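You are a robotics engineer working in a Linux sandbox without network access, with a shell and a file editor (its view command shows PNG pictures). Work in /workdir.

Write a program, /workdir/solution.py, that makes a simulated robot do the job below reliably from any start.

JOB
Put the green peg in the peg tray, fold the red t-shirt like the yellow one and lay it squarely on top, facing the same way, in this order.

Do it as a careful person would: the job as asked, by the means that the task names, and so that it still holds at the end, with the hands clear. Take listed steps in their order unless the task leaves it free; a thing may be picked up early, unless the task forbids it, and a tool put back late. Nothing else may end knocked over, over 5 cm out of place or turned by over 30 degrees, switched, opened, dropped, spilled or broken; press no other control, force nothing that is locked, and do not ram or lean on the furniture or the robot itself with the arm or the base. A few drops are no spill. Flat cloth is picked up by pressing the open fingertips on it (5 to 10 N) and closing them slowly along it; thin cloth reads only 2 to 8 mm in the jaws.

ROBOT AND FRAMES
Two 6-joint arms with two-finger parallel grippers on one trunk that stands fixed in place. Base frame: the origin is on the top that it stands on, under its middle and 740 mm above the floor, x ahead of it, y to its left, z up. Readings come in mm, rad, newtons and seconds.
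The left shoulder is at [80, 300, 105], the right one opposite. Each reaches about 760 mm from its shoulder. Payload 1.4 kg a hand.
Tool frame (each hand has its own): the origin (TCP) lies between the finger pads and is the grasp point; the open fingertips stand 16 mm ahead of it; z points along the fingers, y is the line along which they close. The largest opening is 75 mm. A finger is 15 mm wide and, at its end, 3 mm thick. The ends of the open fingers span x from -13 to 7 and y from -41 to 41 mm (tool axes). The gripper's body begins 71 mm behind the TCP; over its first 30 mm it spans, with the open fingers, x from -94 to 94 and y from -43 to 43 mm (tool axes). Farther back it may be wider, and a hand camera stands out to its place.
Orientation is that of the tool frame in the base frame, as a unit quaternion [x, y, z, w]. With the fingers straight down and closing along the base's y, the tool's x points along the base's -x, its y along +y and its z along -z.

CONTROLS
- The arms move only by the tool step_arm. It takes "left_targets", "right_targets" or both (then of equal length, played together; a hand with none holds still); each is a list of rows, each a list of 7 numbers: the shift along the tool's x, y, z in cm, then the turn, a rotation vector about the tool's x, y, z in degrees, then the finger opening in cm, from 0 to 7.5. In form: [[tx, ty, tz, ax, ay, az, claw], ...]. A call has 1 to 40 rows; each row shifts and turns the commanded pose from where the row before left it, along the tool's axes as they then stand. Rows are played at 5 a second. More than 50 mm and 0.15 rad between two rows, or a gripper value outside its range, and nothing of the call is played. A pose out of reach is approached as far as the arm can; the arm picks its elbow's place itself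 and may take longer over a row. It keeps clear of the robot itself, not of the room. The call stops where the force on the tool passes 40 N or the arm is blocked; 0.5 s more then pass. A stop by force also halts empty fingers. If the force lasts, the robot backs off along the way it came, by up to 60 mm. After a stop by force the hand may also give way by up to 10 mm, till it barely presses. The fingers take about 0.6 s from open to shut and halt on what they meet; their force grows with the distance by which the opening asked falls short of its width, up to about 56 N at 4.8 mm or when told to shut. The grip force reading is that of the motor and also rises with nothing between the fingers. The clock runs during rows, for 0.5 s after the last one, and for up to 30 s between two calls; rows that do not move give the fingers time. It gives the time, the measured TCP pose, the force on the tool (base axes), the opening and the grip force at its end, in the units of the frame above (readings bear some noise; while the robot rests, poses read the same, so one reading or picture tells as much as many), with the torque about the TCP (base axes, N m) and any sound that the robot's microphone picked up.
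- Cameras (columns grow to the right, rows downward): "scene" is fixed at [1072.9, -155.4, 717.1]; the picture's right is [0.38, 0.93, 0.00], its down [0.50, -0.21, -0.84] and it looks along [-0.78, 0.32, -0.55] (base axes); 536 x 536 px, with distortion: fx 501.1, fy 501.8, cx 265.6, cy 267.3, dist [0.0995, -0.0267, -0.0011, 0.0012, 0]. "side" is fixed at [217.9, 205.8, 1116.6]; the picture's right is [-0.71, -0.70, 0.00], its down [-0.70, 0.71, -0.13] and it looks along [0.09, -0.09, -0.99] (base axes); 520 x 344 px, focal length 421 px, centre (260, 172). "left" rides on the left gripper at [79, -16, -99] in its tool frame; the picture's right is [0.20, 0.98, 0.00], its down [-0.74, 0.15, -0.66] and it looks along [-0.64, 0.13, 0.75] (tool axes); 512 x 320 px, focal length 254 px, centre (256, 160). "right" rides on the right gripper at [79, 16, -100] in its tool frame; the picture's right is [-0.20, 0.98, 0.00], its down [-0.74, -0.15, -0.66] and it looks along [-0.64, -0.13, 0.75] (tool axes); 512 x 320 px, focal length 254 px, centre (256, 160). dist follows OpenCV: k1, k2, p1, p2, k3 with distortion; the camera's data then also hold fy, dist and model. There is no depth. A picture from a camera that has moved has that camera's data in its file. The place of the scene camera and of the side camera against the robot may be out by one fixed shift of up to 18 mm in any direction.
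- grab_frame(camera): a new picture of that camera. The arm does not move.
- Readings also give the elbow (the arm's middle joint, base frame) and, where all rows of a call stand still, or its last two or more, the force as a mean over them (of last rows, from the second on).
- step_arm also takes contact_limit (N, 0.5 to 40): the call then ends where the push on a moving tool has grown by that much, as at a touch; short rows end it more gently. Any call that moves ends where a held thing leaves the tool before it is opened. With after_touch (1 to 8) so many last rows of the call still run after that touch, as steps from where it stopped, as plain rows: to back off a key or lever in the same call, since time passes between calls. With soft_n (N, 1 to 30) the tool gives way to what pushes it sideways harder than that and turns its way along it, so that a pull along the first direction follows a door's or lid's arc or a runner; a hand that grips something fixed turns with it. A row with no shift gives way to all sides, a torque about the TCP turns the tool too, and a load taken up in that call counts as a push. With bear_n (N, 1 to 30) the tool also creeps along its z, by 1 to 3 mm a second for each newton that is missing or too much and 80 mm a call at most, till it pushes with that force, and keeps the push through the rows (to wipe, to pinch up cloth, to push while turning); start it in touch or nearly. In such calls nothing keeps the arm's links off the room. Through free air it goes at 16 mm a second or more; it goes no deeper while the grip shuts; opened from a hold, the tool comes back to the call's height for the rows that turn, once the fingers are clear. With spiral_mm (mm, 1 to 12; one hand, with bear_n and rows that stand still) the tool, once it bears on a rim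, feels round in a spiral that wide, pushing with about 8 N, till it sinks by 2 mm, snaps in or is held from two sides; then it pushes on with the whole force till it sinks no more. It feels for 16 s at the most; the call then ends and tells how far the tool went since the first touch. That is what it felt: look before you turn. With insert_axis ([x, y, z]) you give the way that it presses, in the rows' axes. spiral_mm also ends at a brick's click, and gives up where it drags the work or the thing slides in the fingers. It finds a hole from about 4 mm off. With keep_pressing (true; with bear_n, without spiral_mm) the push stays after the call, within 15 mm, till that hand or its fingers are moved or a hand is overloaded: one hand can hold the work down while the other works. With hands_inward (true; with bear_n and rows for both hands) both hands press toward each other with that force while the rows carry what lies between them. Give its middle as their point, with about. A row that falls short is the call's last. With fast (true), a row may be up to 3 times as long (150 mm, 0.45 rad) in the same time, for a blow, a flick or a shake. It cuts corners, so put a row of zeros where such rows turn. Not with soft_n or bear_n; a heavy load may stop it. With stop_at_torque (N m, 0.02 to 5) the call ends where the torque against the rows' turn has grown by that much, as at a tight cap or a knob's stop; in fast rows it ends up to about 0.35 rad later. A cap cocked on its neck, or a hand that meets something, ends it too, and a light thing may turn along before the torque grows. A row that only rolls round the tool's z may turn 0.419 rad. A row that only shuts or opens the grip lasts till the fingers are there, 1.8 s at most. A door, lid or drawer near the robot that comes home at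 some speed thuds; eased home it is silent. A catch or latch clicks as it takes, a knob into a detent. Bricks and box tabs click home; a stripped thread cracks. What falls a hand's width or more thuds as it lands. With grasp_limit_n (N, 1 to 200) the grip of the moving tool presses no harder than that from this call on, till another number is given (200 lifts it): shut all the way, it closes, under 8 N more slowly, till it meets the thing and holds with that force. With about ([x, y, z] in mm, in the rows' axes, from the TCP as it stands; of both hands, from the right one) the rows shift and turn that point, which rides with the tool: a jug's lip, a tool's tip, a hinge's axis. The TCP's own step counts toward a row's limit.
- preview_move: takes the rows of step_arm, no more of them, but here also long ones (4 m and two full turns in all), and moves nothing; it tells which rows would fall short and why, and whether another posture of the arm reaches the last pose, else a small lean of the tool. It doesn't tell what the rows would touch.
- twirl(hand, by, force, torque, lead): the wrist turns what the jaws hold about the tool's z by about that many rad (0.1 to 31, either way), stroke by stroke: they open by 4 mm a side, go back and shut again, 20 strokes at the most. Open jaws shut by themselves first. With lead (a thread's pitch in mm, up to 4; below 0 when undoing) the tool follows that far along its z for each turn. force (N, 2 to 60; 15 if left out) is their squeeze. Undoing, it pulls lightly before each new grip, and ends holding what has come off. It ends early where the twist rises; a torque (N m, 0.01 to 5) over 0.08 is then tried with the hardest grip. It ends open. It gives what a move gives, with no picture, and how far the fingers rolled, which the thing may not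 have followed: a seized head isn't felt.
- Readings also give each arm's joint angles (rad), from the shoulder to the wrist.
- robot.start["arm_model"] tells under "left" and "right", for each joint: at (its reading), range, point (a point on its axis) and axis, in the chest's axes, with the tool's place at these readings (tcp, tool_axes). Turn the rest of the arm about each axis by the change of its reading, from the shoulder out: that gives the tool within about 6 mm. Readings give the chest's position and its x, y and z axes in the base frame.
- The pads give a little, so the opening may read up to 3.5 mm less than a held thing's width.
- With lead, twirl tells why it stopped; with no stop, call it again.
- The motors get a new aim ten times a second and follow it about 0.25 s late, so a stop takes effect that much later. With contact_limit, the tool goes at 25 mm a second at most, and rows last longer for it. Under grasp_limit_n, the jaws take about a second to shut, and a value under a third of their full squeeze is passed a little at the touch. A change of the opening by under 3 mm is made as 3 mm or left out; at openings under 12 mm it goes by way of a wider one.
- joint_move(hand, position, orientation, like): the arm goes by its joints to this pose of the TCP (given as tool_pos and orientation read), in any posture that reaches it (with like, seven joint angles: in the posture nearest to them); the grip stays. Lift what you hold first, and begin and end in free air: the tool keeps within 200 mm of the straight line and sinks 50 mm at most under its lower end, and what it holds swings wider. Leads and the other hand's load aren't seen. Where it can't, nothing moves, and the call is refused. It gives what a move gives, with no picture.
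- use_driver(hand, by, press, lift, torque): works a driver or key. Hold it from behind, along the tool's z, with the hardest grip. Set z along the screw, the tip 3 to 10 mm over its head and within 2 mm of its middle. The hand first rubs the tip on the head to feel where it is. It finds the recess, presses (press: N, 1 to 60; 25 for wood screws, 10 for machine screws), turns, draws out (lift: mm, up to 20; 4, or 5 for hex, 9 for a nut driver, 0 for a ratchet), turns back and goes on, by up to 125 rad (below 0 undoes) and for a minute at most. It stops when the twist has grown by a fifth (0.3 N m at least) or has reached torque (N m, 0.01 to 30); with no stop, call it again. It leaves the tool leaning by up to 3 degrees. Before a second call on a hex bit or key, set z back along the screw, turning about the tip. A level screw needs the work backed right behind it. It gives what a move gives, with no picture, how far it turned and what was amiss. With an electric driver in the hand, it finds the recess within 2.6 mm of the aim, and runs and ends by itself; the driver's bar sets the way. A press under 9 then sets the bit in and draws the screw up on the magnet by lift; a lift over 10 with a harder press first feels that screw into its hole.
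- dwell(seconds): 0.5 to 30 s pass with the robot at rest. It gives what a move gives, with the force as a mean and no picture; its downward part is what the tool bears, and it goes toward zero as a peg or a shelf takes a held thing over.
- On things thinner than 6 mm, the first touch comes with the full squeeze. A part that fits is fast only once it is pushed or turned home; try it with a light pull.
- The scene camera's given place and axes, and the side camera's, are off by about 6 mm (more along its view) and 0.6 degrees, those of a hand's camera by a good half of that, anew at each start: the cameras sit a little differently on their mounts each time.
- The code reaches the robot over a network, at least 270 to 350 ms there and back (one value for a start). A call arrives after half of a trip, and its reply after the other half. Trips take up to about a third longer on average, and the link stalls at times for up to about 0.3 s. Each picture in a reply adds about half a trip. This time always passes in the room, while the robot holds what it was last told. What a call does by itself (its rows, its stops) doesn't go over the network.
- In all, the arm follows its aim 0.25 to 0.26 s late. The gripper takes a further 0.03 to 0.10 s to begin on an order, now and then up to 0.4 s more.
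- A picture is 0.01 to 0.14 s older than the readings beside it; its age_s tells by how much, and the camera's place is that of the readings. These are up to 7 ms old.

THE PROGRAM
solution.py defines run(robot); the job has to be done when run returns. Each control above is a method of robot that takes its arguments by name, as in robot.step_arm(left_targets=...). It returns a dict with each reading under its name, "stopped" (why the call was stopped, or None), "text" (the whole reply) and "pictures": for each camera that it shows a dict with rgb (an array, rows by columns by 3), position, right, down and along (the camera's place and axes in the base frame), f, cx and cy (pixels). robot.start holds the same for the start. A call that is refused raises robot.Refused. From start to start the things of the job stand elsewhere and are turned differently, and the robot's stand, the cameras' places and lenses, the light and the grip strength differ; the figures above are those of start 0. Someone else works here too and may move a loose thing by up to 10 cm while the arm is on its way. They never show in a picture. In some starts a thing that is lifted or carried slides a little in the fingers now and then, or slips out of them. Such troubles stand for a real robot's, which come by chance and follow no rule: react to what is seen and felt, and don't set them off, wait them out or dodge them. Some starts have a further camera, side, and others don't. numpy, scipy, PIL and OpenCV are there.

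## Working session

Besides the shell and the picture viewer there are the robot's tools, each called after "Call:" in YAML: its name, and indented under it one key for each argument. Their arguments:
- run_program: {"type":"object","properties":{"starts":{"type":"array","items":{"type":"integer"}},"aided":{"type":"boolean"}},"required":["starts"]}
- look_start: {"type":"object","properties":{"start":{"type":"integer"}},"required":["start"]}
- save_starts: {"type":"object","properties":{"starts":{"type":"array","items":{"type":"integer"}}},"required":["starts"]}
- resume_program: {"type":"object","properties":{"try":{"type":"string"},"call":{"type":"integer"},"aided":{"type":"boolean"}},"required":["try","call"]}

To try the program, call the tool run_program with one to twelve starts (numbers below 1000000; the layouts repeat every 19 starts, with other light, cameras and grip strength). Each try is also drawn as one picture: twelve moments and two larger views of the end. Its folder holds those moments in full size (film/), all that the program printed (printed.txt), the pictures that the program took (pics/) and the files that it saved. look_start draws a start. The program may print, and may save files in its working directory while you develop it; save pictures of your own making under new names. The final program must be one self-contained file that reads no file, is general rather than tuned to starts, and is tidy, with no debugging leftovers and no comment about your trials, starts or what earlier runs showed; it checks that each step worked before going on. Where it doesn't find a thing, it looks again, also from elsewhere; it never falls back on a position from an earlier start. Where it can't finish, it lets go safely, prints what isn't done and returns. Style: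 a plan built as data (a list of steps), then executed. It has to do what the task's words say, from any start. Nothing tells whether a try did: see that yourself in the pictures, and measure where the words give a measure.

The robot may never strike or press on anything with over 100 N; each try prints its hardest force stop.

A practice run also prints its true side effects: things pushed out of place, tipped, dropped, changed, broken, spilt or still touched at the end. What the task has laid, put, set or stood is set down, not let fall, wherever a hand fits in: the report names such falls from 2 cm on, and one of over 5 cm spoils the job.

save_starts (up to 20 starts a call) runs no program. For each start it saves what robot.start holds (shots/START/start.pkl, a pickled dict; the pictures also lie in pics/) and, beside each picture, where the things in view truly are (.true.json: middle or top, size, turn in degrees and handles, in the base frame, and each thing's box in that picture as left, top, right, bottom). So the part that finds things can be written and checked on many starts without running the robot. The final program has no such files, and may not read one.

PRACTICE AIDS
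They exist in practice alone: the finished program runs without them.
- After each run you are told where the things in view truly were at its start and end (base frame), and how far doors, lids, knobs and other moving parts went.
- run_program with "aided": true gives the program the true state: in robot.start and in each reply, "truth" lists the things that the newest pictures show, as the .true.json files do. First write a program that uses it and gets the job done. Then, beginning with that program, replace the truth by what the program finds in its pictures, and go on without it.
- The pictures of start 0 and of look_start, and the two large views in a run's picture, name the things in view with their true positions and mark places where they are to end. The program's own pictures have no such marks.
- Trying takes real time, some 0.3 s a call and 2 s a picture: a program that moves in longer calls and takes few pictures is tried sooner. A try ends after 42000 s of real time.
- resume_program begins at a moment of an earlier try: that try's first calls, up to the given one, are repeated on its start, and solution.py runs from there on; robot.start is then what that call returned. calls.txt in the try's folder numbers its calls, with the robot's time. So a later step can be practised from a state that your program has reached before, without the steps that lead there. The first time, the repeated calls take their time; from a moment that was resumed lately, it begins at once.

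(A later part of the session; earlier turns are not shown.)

View /workdir/dev/o.png

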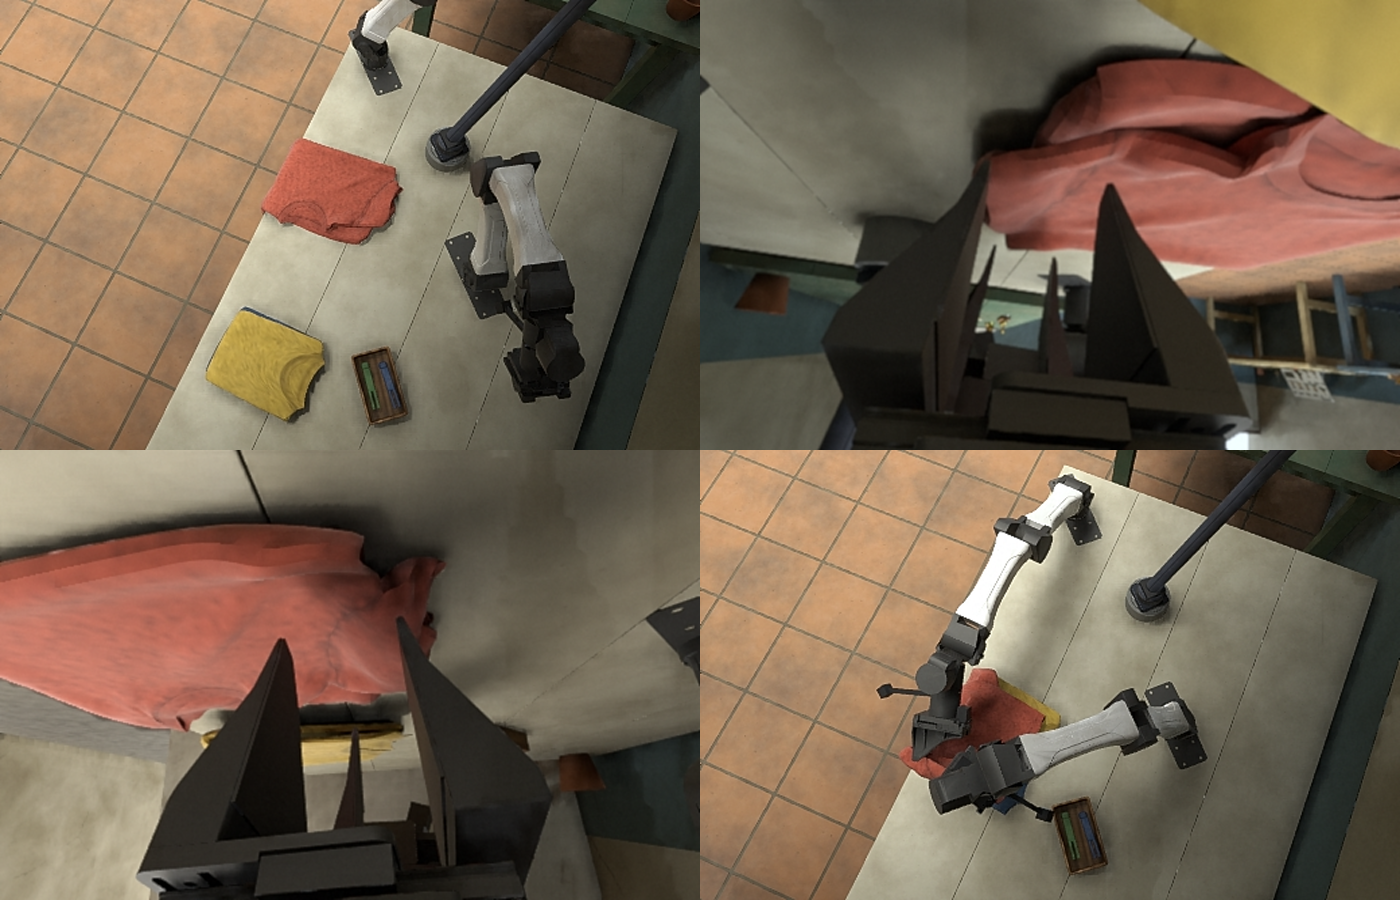

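View /workdir/dev/o2.png

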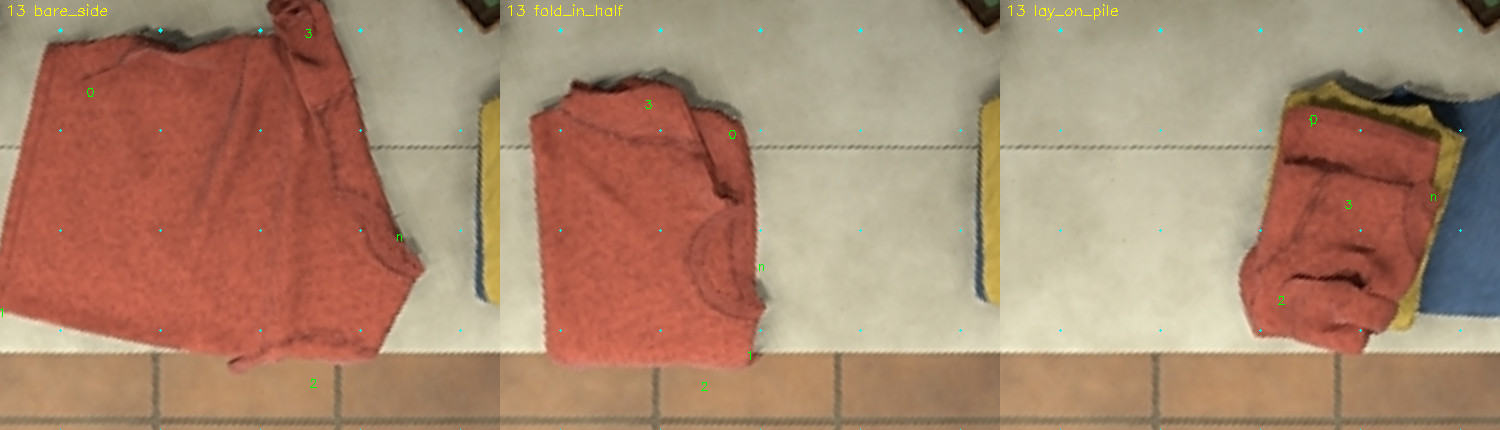

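```bash
cd /workdir; grep -A9 '== fetch_pile' runs/014_start13/log.txt | cut -c1-220; grep -A3 '160.6s' runs/014_start13/log.txt | cut -c1-220;  grep -A3 '179.7s\|176.7s\|172.3s' runs/014_start13/log.txt | cut -c1-220; cat dev/r13.py 2>/dev/null | head -70
```

```text
== fetch_pile 0 call 46
[124.1s real 2128] fetch_pile rows 16  
     left at [ 565.9 -178.4   95.3] err [-1.1 -2.1  3.3] jerr [-0.2 -0.7  0.5 -0.7 -0.5  1.7] tilt 13 open 59.8 F [-10.5   0.1  -3.3]
[129.8s real 2159] fetch_pile rows 24  
     left at [ 347.5 -178.8  128.5] err [ 0.4 -1.5 -1.5] jerr [ 0.1  0.1  0.2 -0.6 -0.3  0.3] tilt 6 open 59.8 F [ 0.5  1.1 -1.9]
[133.3s real 2170] fetch_pile rows 13  
     left at [474.7 303.7 233.4] err [-2.7 -2.7  0.5] jerr [ 0.  -1.3  0.8 -0.1 -0.2 -0.7] tilt 46 open 59.8 F [0.9 0.8 3.6]
     right at [-134.7 -537.5  246.6] err [ 0.8 -0.4  1. ] jerr [-0.2 -0.3  0.2 -0.4  0.5 -0.1] tilt 46 open 30.1 F [ 1.9 -0.7  4.4]
   truth [[273, -105, 2], [291, -326, -31], [245, -356, -139], [188, -75, 1]] neck [301, -236, 8] open 0.41 top 32.0 
   pile [ 414. -184.   42.] 82 true [([621, -170, 31], 88.0), ([620, -170, 10], 86.0)]
[160.6s real 2332] lay_on_pile rows 11  
     right at [132.4 -94.1  13.3] err [30.7  3.6 29.2] jerr [-0.3 -2.3 -2.4 -2.2 -3.8 -1.6] tilt 34 open 6.9 F [-0.2 -1.4 16.9]
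     left at [259.3 -97.9   5.9] err [ -0.4 -22.4  11.2] jerr [-0.2 -1.2 -1.5 -2.4 -1.  -0.2] tilt 25 open 2.3 F [ 1.7  0.8 12. ]
   hinge off/tilt [(1, 27), (4, 29), (12, 27)]
[172.3s real 2575] lay_on_pile rows 15  
     right at [ 558.6 -277.3  188.8] err [-3.6  9.5 -8.2] jerr [ 0.2 -0.3  0.5  1.6  2.2  0.4] tilt 70 open 4.1 F [-8.6 -5.5 -1.4]
     left at [ 577.3 -141.2  194.5] err [-3.8 -3.5 -2.5] jerr [-0.4  0.1  0.3 -0.1 -0.6 -0.3] tilt 23 open 2.1 F [-7.2 -1.3 -7.6]
   truth [[563, -116, 188], [365, -102, 47], [321, -267, 6], [542, -198, 129]] neck [501, -163, 45] open 0.34 top 204.0 
--
[176.7s real 2685] lay_on_pile rows 11  
     right at [ 339.2 -246.5   68.5] err [5.7 8.1 2.5] jerr [ 0.2  0.6 -0.6 -0.9  2.  -0. ] tilt 41 open 3.9 F [4.9 3.7 1.5]
     left at [ 348.7 -113.3   67.5] err [-3.7 -7.7  1.5] jerr [-0.1  0.4 -0.5 -1.  -1.3  0.6] tilt 38 open 2.1 F [ 2.6 -3.1  1.7]
   hinge off/tilt [(0, 38)]
--
[179.7s real 2757] lay_on_pile rows 7  
     right at [ 293.7 -298.7  168.2] err [-0.3 -6.2  2.2] jerr [-0.6 -0.2 -0.1 -0.  -0.3 -0.1] tilt 35 open 32.2 F [-2. -1. -4.]
     left at [325.6 -57.6 165.9] err [ 0.8  0.7 -0.1] jerr [-0.2 -0.2  0.4 -0.2  0.7 -0.3] tilt 36 open 31.7 F [ 0.7  1.5 -3.4]
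[184.8s real 2771] lay_on_pile rows 21  
ORDER=[0,1,2,3,4,5,7,8,9,11,12,14]
def slabs(job,cam='side'):
    job.grab(cam); out=[]
    for n in ('folded yellow t-shirt','folded blue t-shirt'):
        t=DBG['truth'][n]; out.append((TO_TABLE@t['centre'],t['yaw']-45))
    return out
def report(job,name,before):
    now=slabs(job)
    log('TEST',name,*[f"{c} d={b[0]-a[0]} turn={b[1]-a[1]:.0f}" for c,a,b in zip(('yellow','blue'),before,now)]); return now
def stroke(job,pts,closing,opening,force=0,pointing=-UP,step=12):
    arms=job.arms
    if closing is None:
        closing=left_of(unit((pts[0]-FOOT['left'])*FLAT))
    posture,p=job.stance({'left':Pinch(pts[0],closing,opening,pointing=pointing)})
    closing=p['left'].closing
    arms.travel(arms.shifted(posture,(62-pts[0][2])*UP),opening)
    arms.move([Leg([arms.shifted(posture,12*UP)],opening,12)],learn=True)
    ps=arms.through(posture,[{'left':gripping(q,closing,pointing)} for q in pts])[0]
    pr=(lambda q:pressing(q,force)) if force else (lambda q:q)
    arms.move([Leg([ps[0]],opening,8),Leg([pr(ps[0])],opening,8)])
    arms.move([Leg([pr(q) for q in ps[1:]],opening,step)])
    arms.move([Leg([arms.shifted(arms.posture(['left']),30*UP)],opening,12),Leg([arms.raised(ps[-1])],opening)])
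def run(robot):
    n=layout(robot); k=ORDER.index(n); job=Job(robot); job.look(); DBG['tag']='pile'
    for t in robot.start['truth']:
        if 'centre' in t: DBG['truth'].setdefault(t['name'],t)
    s=slabs(job); log('START',n,s)
    def attempt(name,*a,**kw):
        nonlocal s
        try: stroke(job,*a,**kw)
        except Setback as e:
            log('   SETBACK',e); job.arms.move([Leg([job.arms.raised(job.arms.posture(['left']))],None)])
        s=report(job,name,s)
    def P(i,a,b,z): return s[i][0]*FLAT+turned(math.radians(s[i][1]))@at(a,b,z)
    F=(3,8,16)[k%3]; op=(0,60)[k//3%2]
    attempt(f'top F{F} open{op}',[P(0,-40,0,42),P(0,-40,0,42)-at(25,0),P(0,-40,0,42)-at(50,0)],INWARD,op,F)
    d=(s[0][0]-s[1][0])[0]
    attempt('push yellow',[P(0,-125,0,33),P(0,-110,0,33),P(0,-95+35-d,0,33)],INWARD,60)
    attempt(f'ledge F{F}',[P(1,-82,0,21),P(1,-82,0,21)-at(30,0),P(1,-82,0,21)-at(60,0)],INWARD,op,F)
    attempt('push both',[P(1,-130,0,9),P(1,-110,0,9),P(1,-95+70,0,9)],INWARD,70)
    attempt('hook',[P(0,95+22,50,26),P(0,95+10,50,22),P(0,95-30,50,12),P(0,95-70,50,10),P(0,95-110,50,10)],None,0)
    job.look(); job.grab('scene')
```

```bash
cd /workdir; for d in runs/013_start*; do echo "== $d"; grep -v '^     \|^\[' $d/log.txt | cut -c1-200 | head -24; done | head -150
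```

```text
== runs/013_start0
   truth [[301, -132, 1], [256, -182, 1], [228, -214, 5], [349, -66, 1]] neck [190, -187, 1] open 0.24 top 73.0 
   truth [[301, -132, 1], [256, -182, 1], [228, -214, 5], [349, -66, 1]] neck [190, -187, 1] open 0.24 top 73.0 
START 0 [(array([ 635., -222.,   31.]), 1.0), (array([ 632.2, -223.4,   10. ]), -2.0)]
   truth [[301, -132, 1], [256, -182, 1], [228, -214, 5], [349, -66, 1]] neck [190, -187, 1] open 0.24 top 73.0 
TEST top F3 open0 yellow d=[-35.4   5.7   0. ] turn=0 blue d=[-34.6   6.4   0. ] turn=0
   truth [[301, -132, 1], [256, -182, 1], [228, -214, 5], [349, -66, 1]] neck [190, -187, 1] open 0.24 top 73.0 
TEST push yellow yellow d=[33.2 -0.7  0. ] turn=-2 blue d=[ 0.7 -0.7  0. ] turn=0
   truth [[301, -132, 1], [256, -182, 1], [228, -214, 5], [349, -66, 1]] neck [190, -187, 1] open 0.24 top 73.0 
TEST ledge F3 yellow d=[-14.1   0.    0. ] turn=-1 blue d=[-14.8   0.7   0. ] turn=0
   truth [[301, -132, 1], [256, -182, 1], [228, -214, 5], [349, -66, 1]] neck [190, -187, 1] open 0.24 top 73.0 
TEST push both yellow d=[64.3  0.7  0. ] turn=0 blue d=[65.1  0.   0. ] turn=-1
   STANCE pile left [ 801.7 -170.5   26. ] tilt 43 off 0 slant -0.0
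   truth [[301, -132, 1], [256, -182, 1], [228, -214, 5], [349, -66, 1]] neck [190, -187, 1] open 0.24 top 73.0 
TEST hook yellow d=[-82.  -32.5   0. ] turn=30 blue d=[-53.  -14.8   0. ] turn=21
   truth [[301, -132, 1], [256, -182, 1], [228, -214, 5], [349, -66, 1]] neck [190, -187, 1] open 0.24 top 73.0 
== runs/013_start1
   truth [[337, -132, 1], [272, -149, 1], [232, -161, 5], [414, -103, 1]] neck [214, -118, 1] open 0.24 top 73.0 
   truth [[337, -132, 1], [272, -149, 1], [232, -161, 5], [414, -103, 1]] neck [214, -118, 1] open 0.24 top 73.0 
START 1 [(array([ 591.8, -218.5,   31. ]), -4.0), (array([ 592.6, -220.6,   10. ]), -7.0)]
   truth [[337, -132, 1], [272, -149, 1], [232, -161, 5], [414, -103, 1]] neck [214, -118, 1] open 0.24 top 73.0 
TEST top F8 open0 yellow d=[-31.1   7.1   0. ] turn=2 blue d=[-31.1   7.1   0. ] turn=2
   truth [[337, -132, 1], [272, -149, 1], [232, -161, 5], [414, -103, 1]] neck [214, -118, 1] open 0.24 top 73.0 
TEST push yellow yellow d=[35.4  2.8  0. ] turn=-1 blue d=[4.2 0.  0. ] turn=0
   truth [[337, -132, 1], [272, -149, 1], [232, -161, 5], [414, -103, 1]] neck [214, -118, 1] open 0.24 top 73.0 
TEST ledge F8 yellow d=[-26.9   1.4   0. ] turn=-1 blue d=[-28.3   2.8   0. ] turn=-1
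   truth [[344, -133, 1], [283, -153, 1], [243, -163, 6], [424, -102, 1]] neck [224, -117, 2] open 0.25 top 65.0 
TEST push both yellow d=[67.9 -0.   0. ] turn=3 blue d=[65.8 -2.1  0. ] turn=4
   STANCE pile left [ 755.  -159.2   26. ] tilt 33 off 1 slant -0.1
   truth [[344, -133, 1], [283, -153, 1], [243, -163, 6], [424, -102, 1]] neck [224, -117, 2] open 0.25 top 65.0 
TEST hook yellow d=[-85.6 -33.2   0. ] turn=26 blue d=[-77.8 -46.7   0. ] turn=25
   truth [[344, -133, 1], [283, -153, 1], [243, -163, 6], [424, -102, 1]] neck [224, -117, 2] open 0.25 top 65.0 
== runs/013_start11
   truth [[403, -82, 1], [340, -104, 1], [301, -118, 5], [479, -49, 1]] neck [281, -76, 1] open 0.24 top 73.0 
   truth [[403, -82, 1], [340, -104, 1], [301, -118, 5], [479, -49, 1]] neck [281, -76, 1] open 0.24 top 73.0 
START 11 [(array([ 780.6, -161.2,   31. ]), 6.0), (array([ 773.6, -161.2,   10. ]), 4.0)]
   STANCE pile left [ 740.9 -165.4   42. ] tilt 36 off 5 slant -1.4
   truth [[403, -82, 1], [340, -104, 1], [301, -118, 5], [479, -49, 1]] neck [281, -76, 1] open 0.24 top 73.0 
TEST top F3 open60 yellow d=[-37.5  13.4   0. ] turn=8 blue d=[-37.5  12.    0. ] turn=7
   STANCE pile left [ 621.9 -178.    33. ] tilt 15 off 14 slant -0.8
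   truth [[403, -82, 1], [340, -104, 1], [301, -118, 5], [479, -49, 1]] neck [281, -76, 1] open 0.24 top 73.0 
TEST push yellow yellow d=[33.9  5.7  0. ] turn=-17 blue d=[7.8 2.1 0. ] turn=-2
   STANCE pile left [ 662.9 -159.9   21. ] tilt 24 off 13 slant 0.3
   truth [[403, -82, 1], [340, -104, 1], [301, -118, 5], [479, -49, 1]] neck [281, -76, 1] open 0.24 top 73.0 
TEST ledge F3 yellow d=[-16.3  -2.1   0. ] turn=0 blue d=[-16.3  -2.1   0. ] turn=0
   truth [[403, -82, 1], [340, -104, 1], [301, -118, 5], [479, -49, 1]] neck [281, -76, 1] open 0.24 top 73.0 
TEST push both yellow d=[ 64.3 -13.4   0. ] turn=-13 blue d=[73.5 -9.9  0. ] turn=-13
   STANCE pile left [ 951.4 -141.9   26. ] tilt 73 off 0 slant 0.0
   SETBACK stopped in row 5 (left hand): the arm was blocked (hand on something outside); the commanded pose is now the measured one
   truth [[403, -82, 1], [340, -104, 1], [301, -118, 5], [479, -49, 1]] neck [281, -76, 1] open 0.24 top 73.0 
TEST hook yellow d=[ 48.1 -24.   -2. ] turn=-24 blue d=[ 36.1 -12.    0. ] turn=-21
   truth [[403, -82, 1], [340, -104, 1], [301, -118, 5], [479, -49, 1]] neck [281, -76, 1] open 0.24 top 73.0 
== runs/013_start12
   truth [[338, -127, 1], [289, -173, 1], [259, -202, 5], [392, -66, 1]] neck [223, -172, 1] open 0.24 top 73.0 
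   truth [[338, -127, 1], [289, -173, 1], [259, -202, 5], [392, -66, 1]] neck [223, -172, 1] open 0.24 top 73.0 
START 12 [(array([ 649.1, -210.7,   31. ]), -2.0), (array([ 647.7, -212.1,   10. ]), -4.0)]
   truth [[338, -127, 1], [289, -173, 1], [259, -202, 5], [392, -66, 1]] neck [223, -172, 1] open 0.24 top 73.0 
TEST top F8 open60 yellow d=[-32.5  11.3   0. ] turn=5 blue d=[-34.6  12.    0. ] turn=4
   truth [[338, -127, 1], [289, -173, 1], [259, -202, 5], [392, -66, 1]] neck [223, -172, 1] open 0.24 top 73.0 
TEST push yellow yellow d=[36.1 -0.7  0. ] turn=-3 blue d=[ 3.5 -0.7  0. ] turn=0
   truth [[338, -127, 1], [289, -173, 1], [259, -202, 5], [392, -66, 1]] neck [223, -172, 1] open 0.24 top 73.0 
TEST ledge F8 yellow d=[-22.6  -1.4   0. ] turn=0 blue d=[-29.7  -1.4   0. ] turn=-1
   truth [[338, -127, 1], [289, -173, 1], [259, -202, 5], [392, -66, 1]] neck [223, -172, 1] open 0.24 top 73.0 
TEST push both yellow d=[65.1  4.2  0. ] turn=1 blue d=[65.1  5.7  0. ] turn=1
   STANCE pile left [ 811.2 -145.2   26. ] tilt 42 off 0 slant 0.0
   truth [[338, -127, 1], [289, -173, 1], [259, -202, 5], [392, -66, 1]] neck [223, -172, 1] open 0.24 top 73.0 
TEST hook yellow d=[-74.2 -40.3   0. ] turn=32 blue d=[-67.2 -40.3   0. ] turn=19
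   truth [[338, -127, 1], [289, -173, 1], [259, -202, 5], [392, -66, 1]] neck [223, -172, 1] open 0.24 top 73.0 
== runs/013_start14
   truth [[394, -153, 1], [330, -173, 1], [290, -185, 5], [470, -122, 1]] neck [272, -143, 1] open 0.24 top 73.0 
   truth [[394, -153, 1], [330, -173, 1], [290, -185, 5], [470, -122, 1]] neck [272, -143, 1] open 0.24 top 73.0 
START 14 [(array([ 702.9, -206.5,   31. ]), 3.0), (array([ 698.6, -206.5,   10. ]), 0.0)]
   STANCE pile left [ 662.9 -208.6   42. ] tilt 30 off 3 slant -1.8
   truth [[394, -153, 1], [330, -173, 1], [290, -185, 5], [470, -122, 1]] neck [272, -143, 1] open 0.24 top 73.0 
TEST top F16 open60 yellow d=[-26.9   8.5   0. ] turn=-1 blue d=[-24.7   6.4   0. ] turn=-1
   truth [[394, -153, 1], [330, -173, 1], [290, -185, 5], [470, -122, 1]] neck [272, -143, 1] open 0.24 top 73.0 
TEST push yellow yellow d=[38.9 -4.9  0. ] turn=-17 blue d=[ 5.7 -0.   0. ] turn=-2
   truth [[394, -153, 1], [330, -173, 1], [290, -185, 5], [470, -122, 1]] neck [272, -143, 1] open 0.24 top 73.0 
TEST ledge F16 yellow d=[-7.8  0.7  0. ] turn=0 blue d=[-7.8  0.7  0. ] turn=0
   truth [[394, -153, 1], [330, -173, 1], [290, -185, 5], [470, -122, 1]] neck [272, -143, 1] open 0.24 top 73.0 
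TEST push both yellow d=[ 77.1 -12.    0. ] turn=-4 blue d=[ 81.3 -10.6   0. ] turn=-3
   STANCE pile left [ 911.1 -205.1   26. ] tilt 71 off 0 slant -0.0
   SETBACK stopped in row 5 (left hand): the arm was blocked (hand on something outside); the commanded pose is now the measured one
   truth [[394, -153, 1], [330, -173, 1], [290, -185, 5], [470, -122, 1]] neck [272, -143, 1] open 0.24 top 73.0 
TEST hook yellow d=[ 29.7 -15.6  -2. ] turn=-15 blue d=[19.8 -7.1  0. ] turn=-9
   truth [[394, -153, 1], [330, -173, 1], [290, -185, 5], [470, -122, 1]] neck [272, -143, 1] open 0.24 top 73.0 
== runs/013_start2
   truth [[372, -150, 1], [305, -158, 1], [263, -164, 5], [453, -133, 1]] neck [252, -118, 1] open 0.24 top 73.0 
   truth [[372, -150, 1], [305, -158, 1], [263, -164, 5], [453, -133, 1]] neck [252, -118, 1] open 0.24 top 73.0 
START 2 [(array([ 717. , -220.6,   31. ]), 5.0), (array([ 710.6, -219.9,   10. ]), 2.0)]
   STANCE pile left [ 677.2 -224.1   42. ] tilt 36 off 4 slant -0.5
   truth [[372, -150, 1], [305, -158, 1], [263, -164, 5], [453, -133, 1]] neck [252, -118, 1] open 0.24 top 73.0 
TEST top F16 open0 yellow d=[-28.3   5.7   0. ] turn=0 blue d=[-26.9   5.7   0. ] turn=0
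   truth [[372, -150, 1], [305, -158, 1], [263, -164, 5], [453, -133, 1]] neck [252, -118, 1] open 0.24 top 73.0 
TEST push yellow yellow d=[33.9 -4.2  0. ] turn=-12 blue d=[ 6.4 -0.7  0. ] turn=-1
   STANCE pile left [ 608.1 -216.4   21. ] tilt 19 off 11 slant -0.8
   truth [[372, -150, 1], [305, -158, 1], [263, -164, 5], [453, -133, 1]] neck [252, -118, 1] open 0.24 top 73.0 
TEST ledge F16 yellow d=[0. 0. 0.] turn=2 blue d=[-36.1   0.7   0. ] turn=0
   truth [[372, -150, 1], [305, -158, 1], [263, -164, 5], [453, -133, 1]] neck [252, -118, 1] open 0.24 top 73.0 
TEST push both yellow d=[ 69.3 -19.8   0. ] turn=-8 blue d=[ 75.  -14.1   0. ] turn=-8
   STANCE pile left [ 917.2 -216.6   26. ] tilt 74 off 0 slant 0.0
   SETBACK stopped in row 4 (left hand): the arm was blocked (hand on something outside); the commanded pose is now the measured one
   truth [[372, -150, 1], [305, -158, 1], [263, -164, 5], [453, -133, 1]] neck [252, -118, 1] open 0.24 top 73.0 
TEST hook yellow d=[ 56.6 -32.5  -3. ] turn=-31 blue d=[24.   2.8  2. ] turn=-9
   truth [[372, -150, 1], [305, -158, 1], [263, -164, 5], [453, -133, 1]] neck [252, -118, 1] open 0.24 top 73.0 
== runs/013_start3
   truth [[331, -66, 1], [286, -115, 1], [258, -148, 5], [381, -1, 1]] neck [221, -120, 1] open 0.24 top 73.0 
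   truth [[331, -66, 1], [286, -115, 1], [258, -148, 5], [381, -1, 1]] neck [221, -120, 1] open 0.24 top 73.0 
START 3 [(array([ 764.4, -169. ,   31. ]), -4.0), (array([ 764.4, -170.4,   10. ]), -6.0)]
   STANCE pile left [ 724.5 -166.2   42. ] tilt 34 off 3 slant -0.3
   truth [[331, -66, 1], [286, -115, 1], [258, -148, 5], [381, -1, 1]] neck [221, -120, 1] open 0.24 top 73.0 
TEST top F3 open60 yellow d=[-36.1  14.8   0. ] turn=9 blue d=[-40.3  16.3   0. ] turn=8
   truth [[331, -66, 1], [286, -115, 1], [258, -148, 5], [381, -1, 1]] neck [221, -120, 1] open 0.24 top 73.0 
TEST push yellow yellow d=[30.4 -0.7  0. ] turn=-4 blue d=[ 2.1 -0.7  0. ] turn=0
   truth [[331, -66, 1], [286, -115, 1], [258, -148, 5], [381, -1, 1]] neck [221, -120, 1] open 0.24 top 73.0 
TEST ledge F3 yellow d=[-16.3  -0.7   0. ] turn=-1 blue d=[-16.3   0.7   0. ] turn=0
   truth [[331, -66, 1], [286, -115, 1], [258, -148, 5], [381, -1, 1]] neck [221, -120, 1] open 0.24 top 73.0 
TEST push both yellow d=[70.7 -7.1  0. ] turn=-3 blue d=[73.5 -8.5  0. ] turn=-3
   STANCE pile left [ 932.6 -118.8   26. ] tilt 66 off 0 slant 0.0
   truth [[331, -66, 1], [286, -115, 1], [258, -148, 5], [381, -1, 1]] neck [221, -120, 1] open 0.24 top 73.0 
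TEST hook yellow d=[-96.2   0.    0. ] turn=28 blue d=[-54.4   3.5   0. ] turn=17
   truth [[331, -66, 1], [286, -115, 1], [258, -148, 5], [381, -1, 1]] neck [221, -120, 1] open 0.24 top 73.0 
== runs/013_start4
   truth [[293, -153, 1], [234, -185, 1], [197, -204, 5], [362, -109, 1]] neck [170, -165, 1] open 0.24 top 73.0 
   truth [[293, -153, 1], [234, -185, 1], [197, -204, 5], [362, -109, 1]] neck [170, -165, 1] open 0.24 top 73.0 
START 4 [(array([ 692.3, -177.5,   31. ]), 1.0), (array([ 689.4, -178.9,   10. ]), -2.0)]
   truth [[293, -153, 1], [234, -185, 1], [197, -204, 5], [362, -109, 1]] neck [170, -165, 1] open 0.24 top 73.0 
TEST top F8 open60 yellow d=[-34.6  -0.7   0. ] turn=-3 blue d=[-31.8  -0.7   0. ] turn=-2
   truth [[293, -153, 1], [234, -185, 1], [197, -204, 5], [362, -109, 1]] neck [170, -165, 1] open 0.24 top 73.0 
TEST push yellow yellow d=[34.6 -4.9  0. ] turn=-5 blue d=[14.8 -2.1  0. ] turn=-3
   truth [[293, -153, 1], [234, -185, 1], [197, -204, 5], [362, -109, 1]] neck [170, -165, 1] open 0.24 top 73.0 
TEST ledge F8 yellow d=[-7.1  2.8  0. ] turn=0 blue d=[-11.3   1.4   0. ] turn=0
   truth [[293, -153, 1], [234, -185, 1], [197, -204, 5], [362, -109, 1]] neck [170, -165, 1] open 0.24 top 73.0 
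TEST push both yellow d=[73.5 -2.8  0. ] turn=3 blue d=[71.4 -3.5  0. ] turn=3
   STANCE pile left [ 878.9 -141.4   26. ] tilt 56 off 0 slant 0.0
   truth [[293, -153, 1], [234, -185, 1], [197, -204, 5], [362, -109, 1]] neck [170, -165, 1] open 0.24 top 73.0 
TEST hook yellow d=[-83.4 -21.2   0. ] turn=28 blue d=[-55.9 -10.6   0. ] turn=20
   truth [[293, -153, 1], [234, -185, 1], [197, -204, 5], [362, -109, 1]] neck [170, -165, 1] open 0.24 top 73.0 
== runs/013_start5
   truth [[216, -93, 1], [165, -136, 1], [133, -164, 5], [274, -35, 1]] neck [99, -132, 1] open 0.24 top 73.0 
   truth [[216, -93, 1], [165, -136, 1], [133, -164, 5], [274, -35, 1]] neck [99, -132, 1] open 0.24 top 73.0 
START 5 [(array([ 601., -164.,   31.]), 7.0), (array([ 594., -164.,   10.]), 5.0)]
   truth [[216, -93, 1], [165, -136, 1], [133, -164, 5], [274, -35, 1]] neck [99, -132, 1] open 0.24 top 73.0 
TEST top F16 open60 yellow d=[-14.8  -3.5   0. ] turn=0 blue d=[-14.8  -3.5   0. ] turn=0
   truth [[216, -93, 1], [165, -136, 1], [133, -164, 5], [274, -35, 1]] neck [99, -132, 1] open 0.24 top 73.0 
TEST push yellow yellow d=[24.7 -3.5  0. ] turn=-8 blue d=[2.8 0.  0. ] turn=-1
   truth [[216, -93, 1], [165, -136, 1], [133, -164, 5], [274, -35, 1]] neck [99, -132, 1] open 0.24 top 73.0 
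TEST ledge F16 yellow d=[-8.5  0.   0. ] turn=0 blue d=[-8.5 -0.   0. ] turn=0
   truth [[216, -93, 1], [165, -136, 1], [133, -164, 5], [274, -35, 1]] neck [99, -132, 1] open 0.24 top 73.0 
TEST push both yellow d=[52.3 -7.1  0. ] turn=-11 blue d=[62.2 -4.2  0. ] turn=-11
```

```bash
cd /workdir; for n in 2 13; do grep -h '^\[' runs/012_start$n/log.txt | grep 'bare_side\|fold_sides' | cut -c1-60; done; for n in 1 5 7 8 9; do echo == $n; grep -h '^\[' runs/014_start$n/log.txt | grep open_heap | cut -c1-60; done
```

```text
[69.4s real 828] bare_side rows 22  
[72.1s real 850] bare_side rows 3  
[75.4s real 940] bare_side rows 12  
[86.3s real 1306] bare_side rows 43  
[88.4s real 1367] bare_side rows 6  
[94.3s real 1393] bare_side rows 25  
[102.4s real 1418] fold_sides rows 32  
[104.9s real 1428] fold_sides rows 2  
[106.1s real 1446] fold_sides rows 2  
[109.9s real 1554] fold_sides rows 12  
[117.3s real 1756] fold_sides rows 32  
[121.5s real 1875] fold_sides rows 14  
[124.9s real 1944] fold_sides rows 12  
[130.9s real 1960] fold_sides rows 26  
[67.8s real 910] bare_side rows 22  
[70.5s real 924] bare_side rows 3  
[72.7s real 957] bare_side rows 2  
[76.2s real 1039] bare_side rows 13  
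[84.8s real 1328] bare_side rows 38  
[87.1s real 1394] bare_side rows 7  
[93.4s real 1422] bare_side rows 27  
[99.0s real 1436] fold_sides rows 20  
[101.5s real 1442] fold_sides rows 2  
[102.8s real 1455] fold_sides rows 2  
[110.7s real 1694] fold_sides rows 9  
[118.9s real 1905] fold_sides rows 36  
[123.8s real 2078] fold_sides rows 17  
[126.1s real 2142] fold_sides rows 6  
[130.2s real 2151] fold_sides rows 16  
== 1
[39.2s real 172] open_heap rows 29  
[41.7s real 294] open_heap rows 2  
[43.0s real 364] open_heap rows 2  
[46.4s real 671] open_heap rows 10  
[46.4s real 1264] open_heap rows 39  
== 5
[36.2s real 240] open_heap rows 16  
[39.0s real 411] open_heap rows 3  
[40.3s real 485] open_heap rows 2  
[43.0s real 751] open_heap rows 9  
[43.0s real 1346] open_heap rows 36  
== 7
[37.9s real 158] open_heap rows 29  
[40.3s real 289] open_heap rows 2  
[41.6s real 373] open_heap rows 3  
[44.5s real 619] open_heap rows 10  
[44.5s real 1213] open_heap rows 50  
== 8
[39.1s real 160] open_heap rows 29  
[41.8s real 314] open_heap rows 2  
[43.3s real 404] open_heap rows 2  
[46.7s real 759] open_heap rows 10  
[46.7s real 1352] open_heap rows 43  
== 9
[40.5s real 190] open_heap rows 26  
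[43.1s real 340] open_heap rows 3  
[44.4s real 424] open_heap rows 2  
[48.9s real 899] open_heap rows 9  
[48.9s real 1484] open_heap rows 35  
```

```bash
cd /workdir; grep -A16 '== return_pile 0' runs/014_start13/log.txt | cut -c1-200; grep -A6 '== return_pile 1' runs/014_start13/log.txt | cut -c1-200;  python3 - <<'E'
import cv2,numpy as np
d='/workdir/runs/014_start13/pics/'
ims=[cv2.resize(cv2.imread(d+f)[100:344,60:330],None,fx=2,fy=2,interpolation=cv2.INTER_CUBIC) for f in ('090_side.png','097_side.png','103_side.png')]
cv2.imwrite('/workdir/dev/o.png',np.hstack(ims))
E
```

```text
== return_pile 0 call 72
[192.9s real 2786] return_pile rows 30  
     left at [ 287.9 -189.1   60.6] err [-1.2 -0.3  0.6] jerr [-0.3  0.3 -0.4  0.5  0.1  0.5] tilt 27 open 70.6 F [ 1.2 -1.3  2.3]
[195.4s real 2811] return_pile rows 21 stopped in row 9 (left hand): the force on the tool passed its limit at 40 N (the readings are from after the stop); the commanded pose is now the mea ['stops so
     left at [ 310.3 -188.     5. ] err [-213.6   -8.2 -125. ] jerr [-32.4   6.4  19.4 -10.4   0.2 -35.5] tilt 26 open 70.6 F [ 1.1 -0.5  0.1]
   SETBACK stopped in row 9 (left hand): the force on the tool passed its limit at 40 N (the readings are from after the stop); the commanded pose is now the measured one
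[197.7s real 2840] return_pile rows 7  ['stops so far: 1, the hardest at 40 N']
     left at [ 309.9 -184.8  112.8] err [-0.5  3.2 -2.2] jerr [-0.1  0.2  0.4  0.4 -0.  -0.8] tilt 26 open 39.8 F [-0.3  0.6 -1.3]
     right at [-137.4 -541.1  254. ] err [ 0.8 -5.8  8.1] jerr [-0.1  0.3 -1.1 -0.9  0.2  0.1] tilt 47 open 40.2 F [ 2.8 -0.6  4.3]
[204.0s real 2853] return_pile rows 27  ['stops so far: 1, the hardest at 40 N']
     left at [465.2 309.2 236.3] err [-12.2   2.8   3.3] jerr [ 2.9 -2.1  0.5  0.9 -1.7  1.9] tilt 46 open 39.8 F [1.6 0.7 3.8]
     right at [-130.4 -539.5  250.7] err [ 5.  -2.4  5. ] jerr [ 0.1 -0.  -0.5 -0.6  1.4 -0.8] tilt 47 open 40.2 F [ 0.3 -1.5  1.9]
   truth [[356, -93, 45], [353, -98, 43], [327, -270, 6], [402, -175, 55]] neck [486, -158, 43] open 0.25 top 101.0 
== return_pile 1 call 78
[212.1s real 2873] return_pile rows 30  ['stops so far: 1, the hardest at 40 N']
     left at [ 286.7 -184.1   60.6] err [-2.4  4.7  0.6] jerr [-0.6  0.2 -0.1  1.2  0.2 -1.7] tilt 27 open 72.0 F [ 0.5 -1.5  2. ]
[217.3s real 2943] return_pile rows 22  ['stops so far: 1, the hardest at 40 N']
== return_pile 1 call 78
[212.1s real 2873] return_pile rows 30  ['stops so far: 1, the hardest at 40 N']
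     left at [ 286.7 -184.1   60.6] err [-2.4  4.7  0.6] jerr [-0.6  0.2 -0.1  1.2  0.2 -1.7] tilt 27 open 72.0 F [ 0.5 -1.5  2. ]
[217.3s real 2943] return_pile rows 22  ['stops so far: 1, the hardest at 40 N']
     left at [ 520.4 -182.8  134.3] err [-3.5 -3.   4.3] jerr [-0.5 -1.2  0.9 -1.2 -0.3 -0.9] tilt 27 open 72.0 F [-0.3  0.  -0.5]
[223.6s real 2957] return_pile rows 26  ['stops so far: 1, the hardest at 40 N']
     left at [468.9 308.9 238. ] err [-8.6  2.6  5. ] jerr [ 2.2 -2.1  0.6  0.  -1.2  1.3] tilt 47 open 72.0 F [1.8 1.6 3.4]
```

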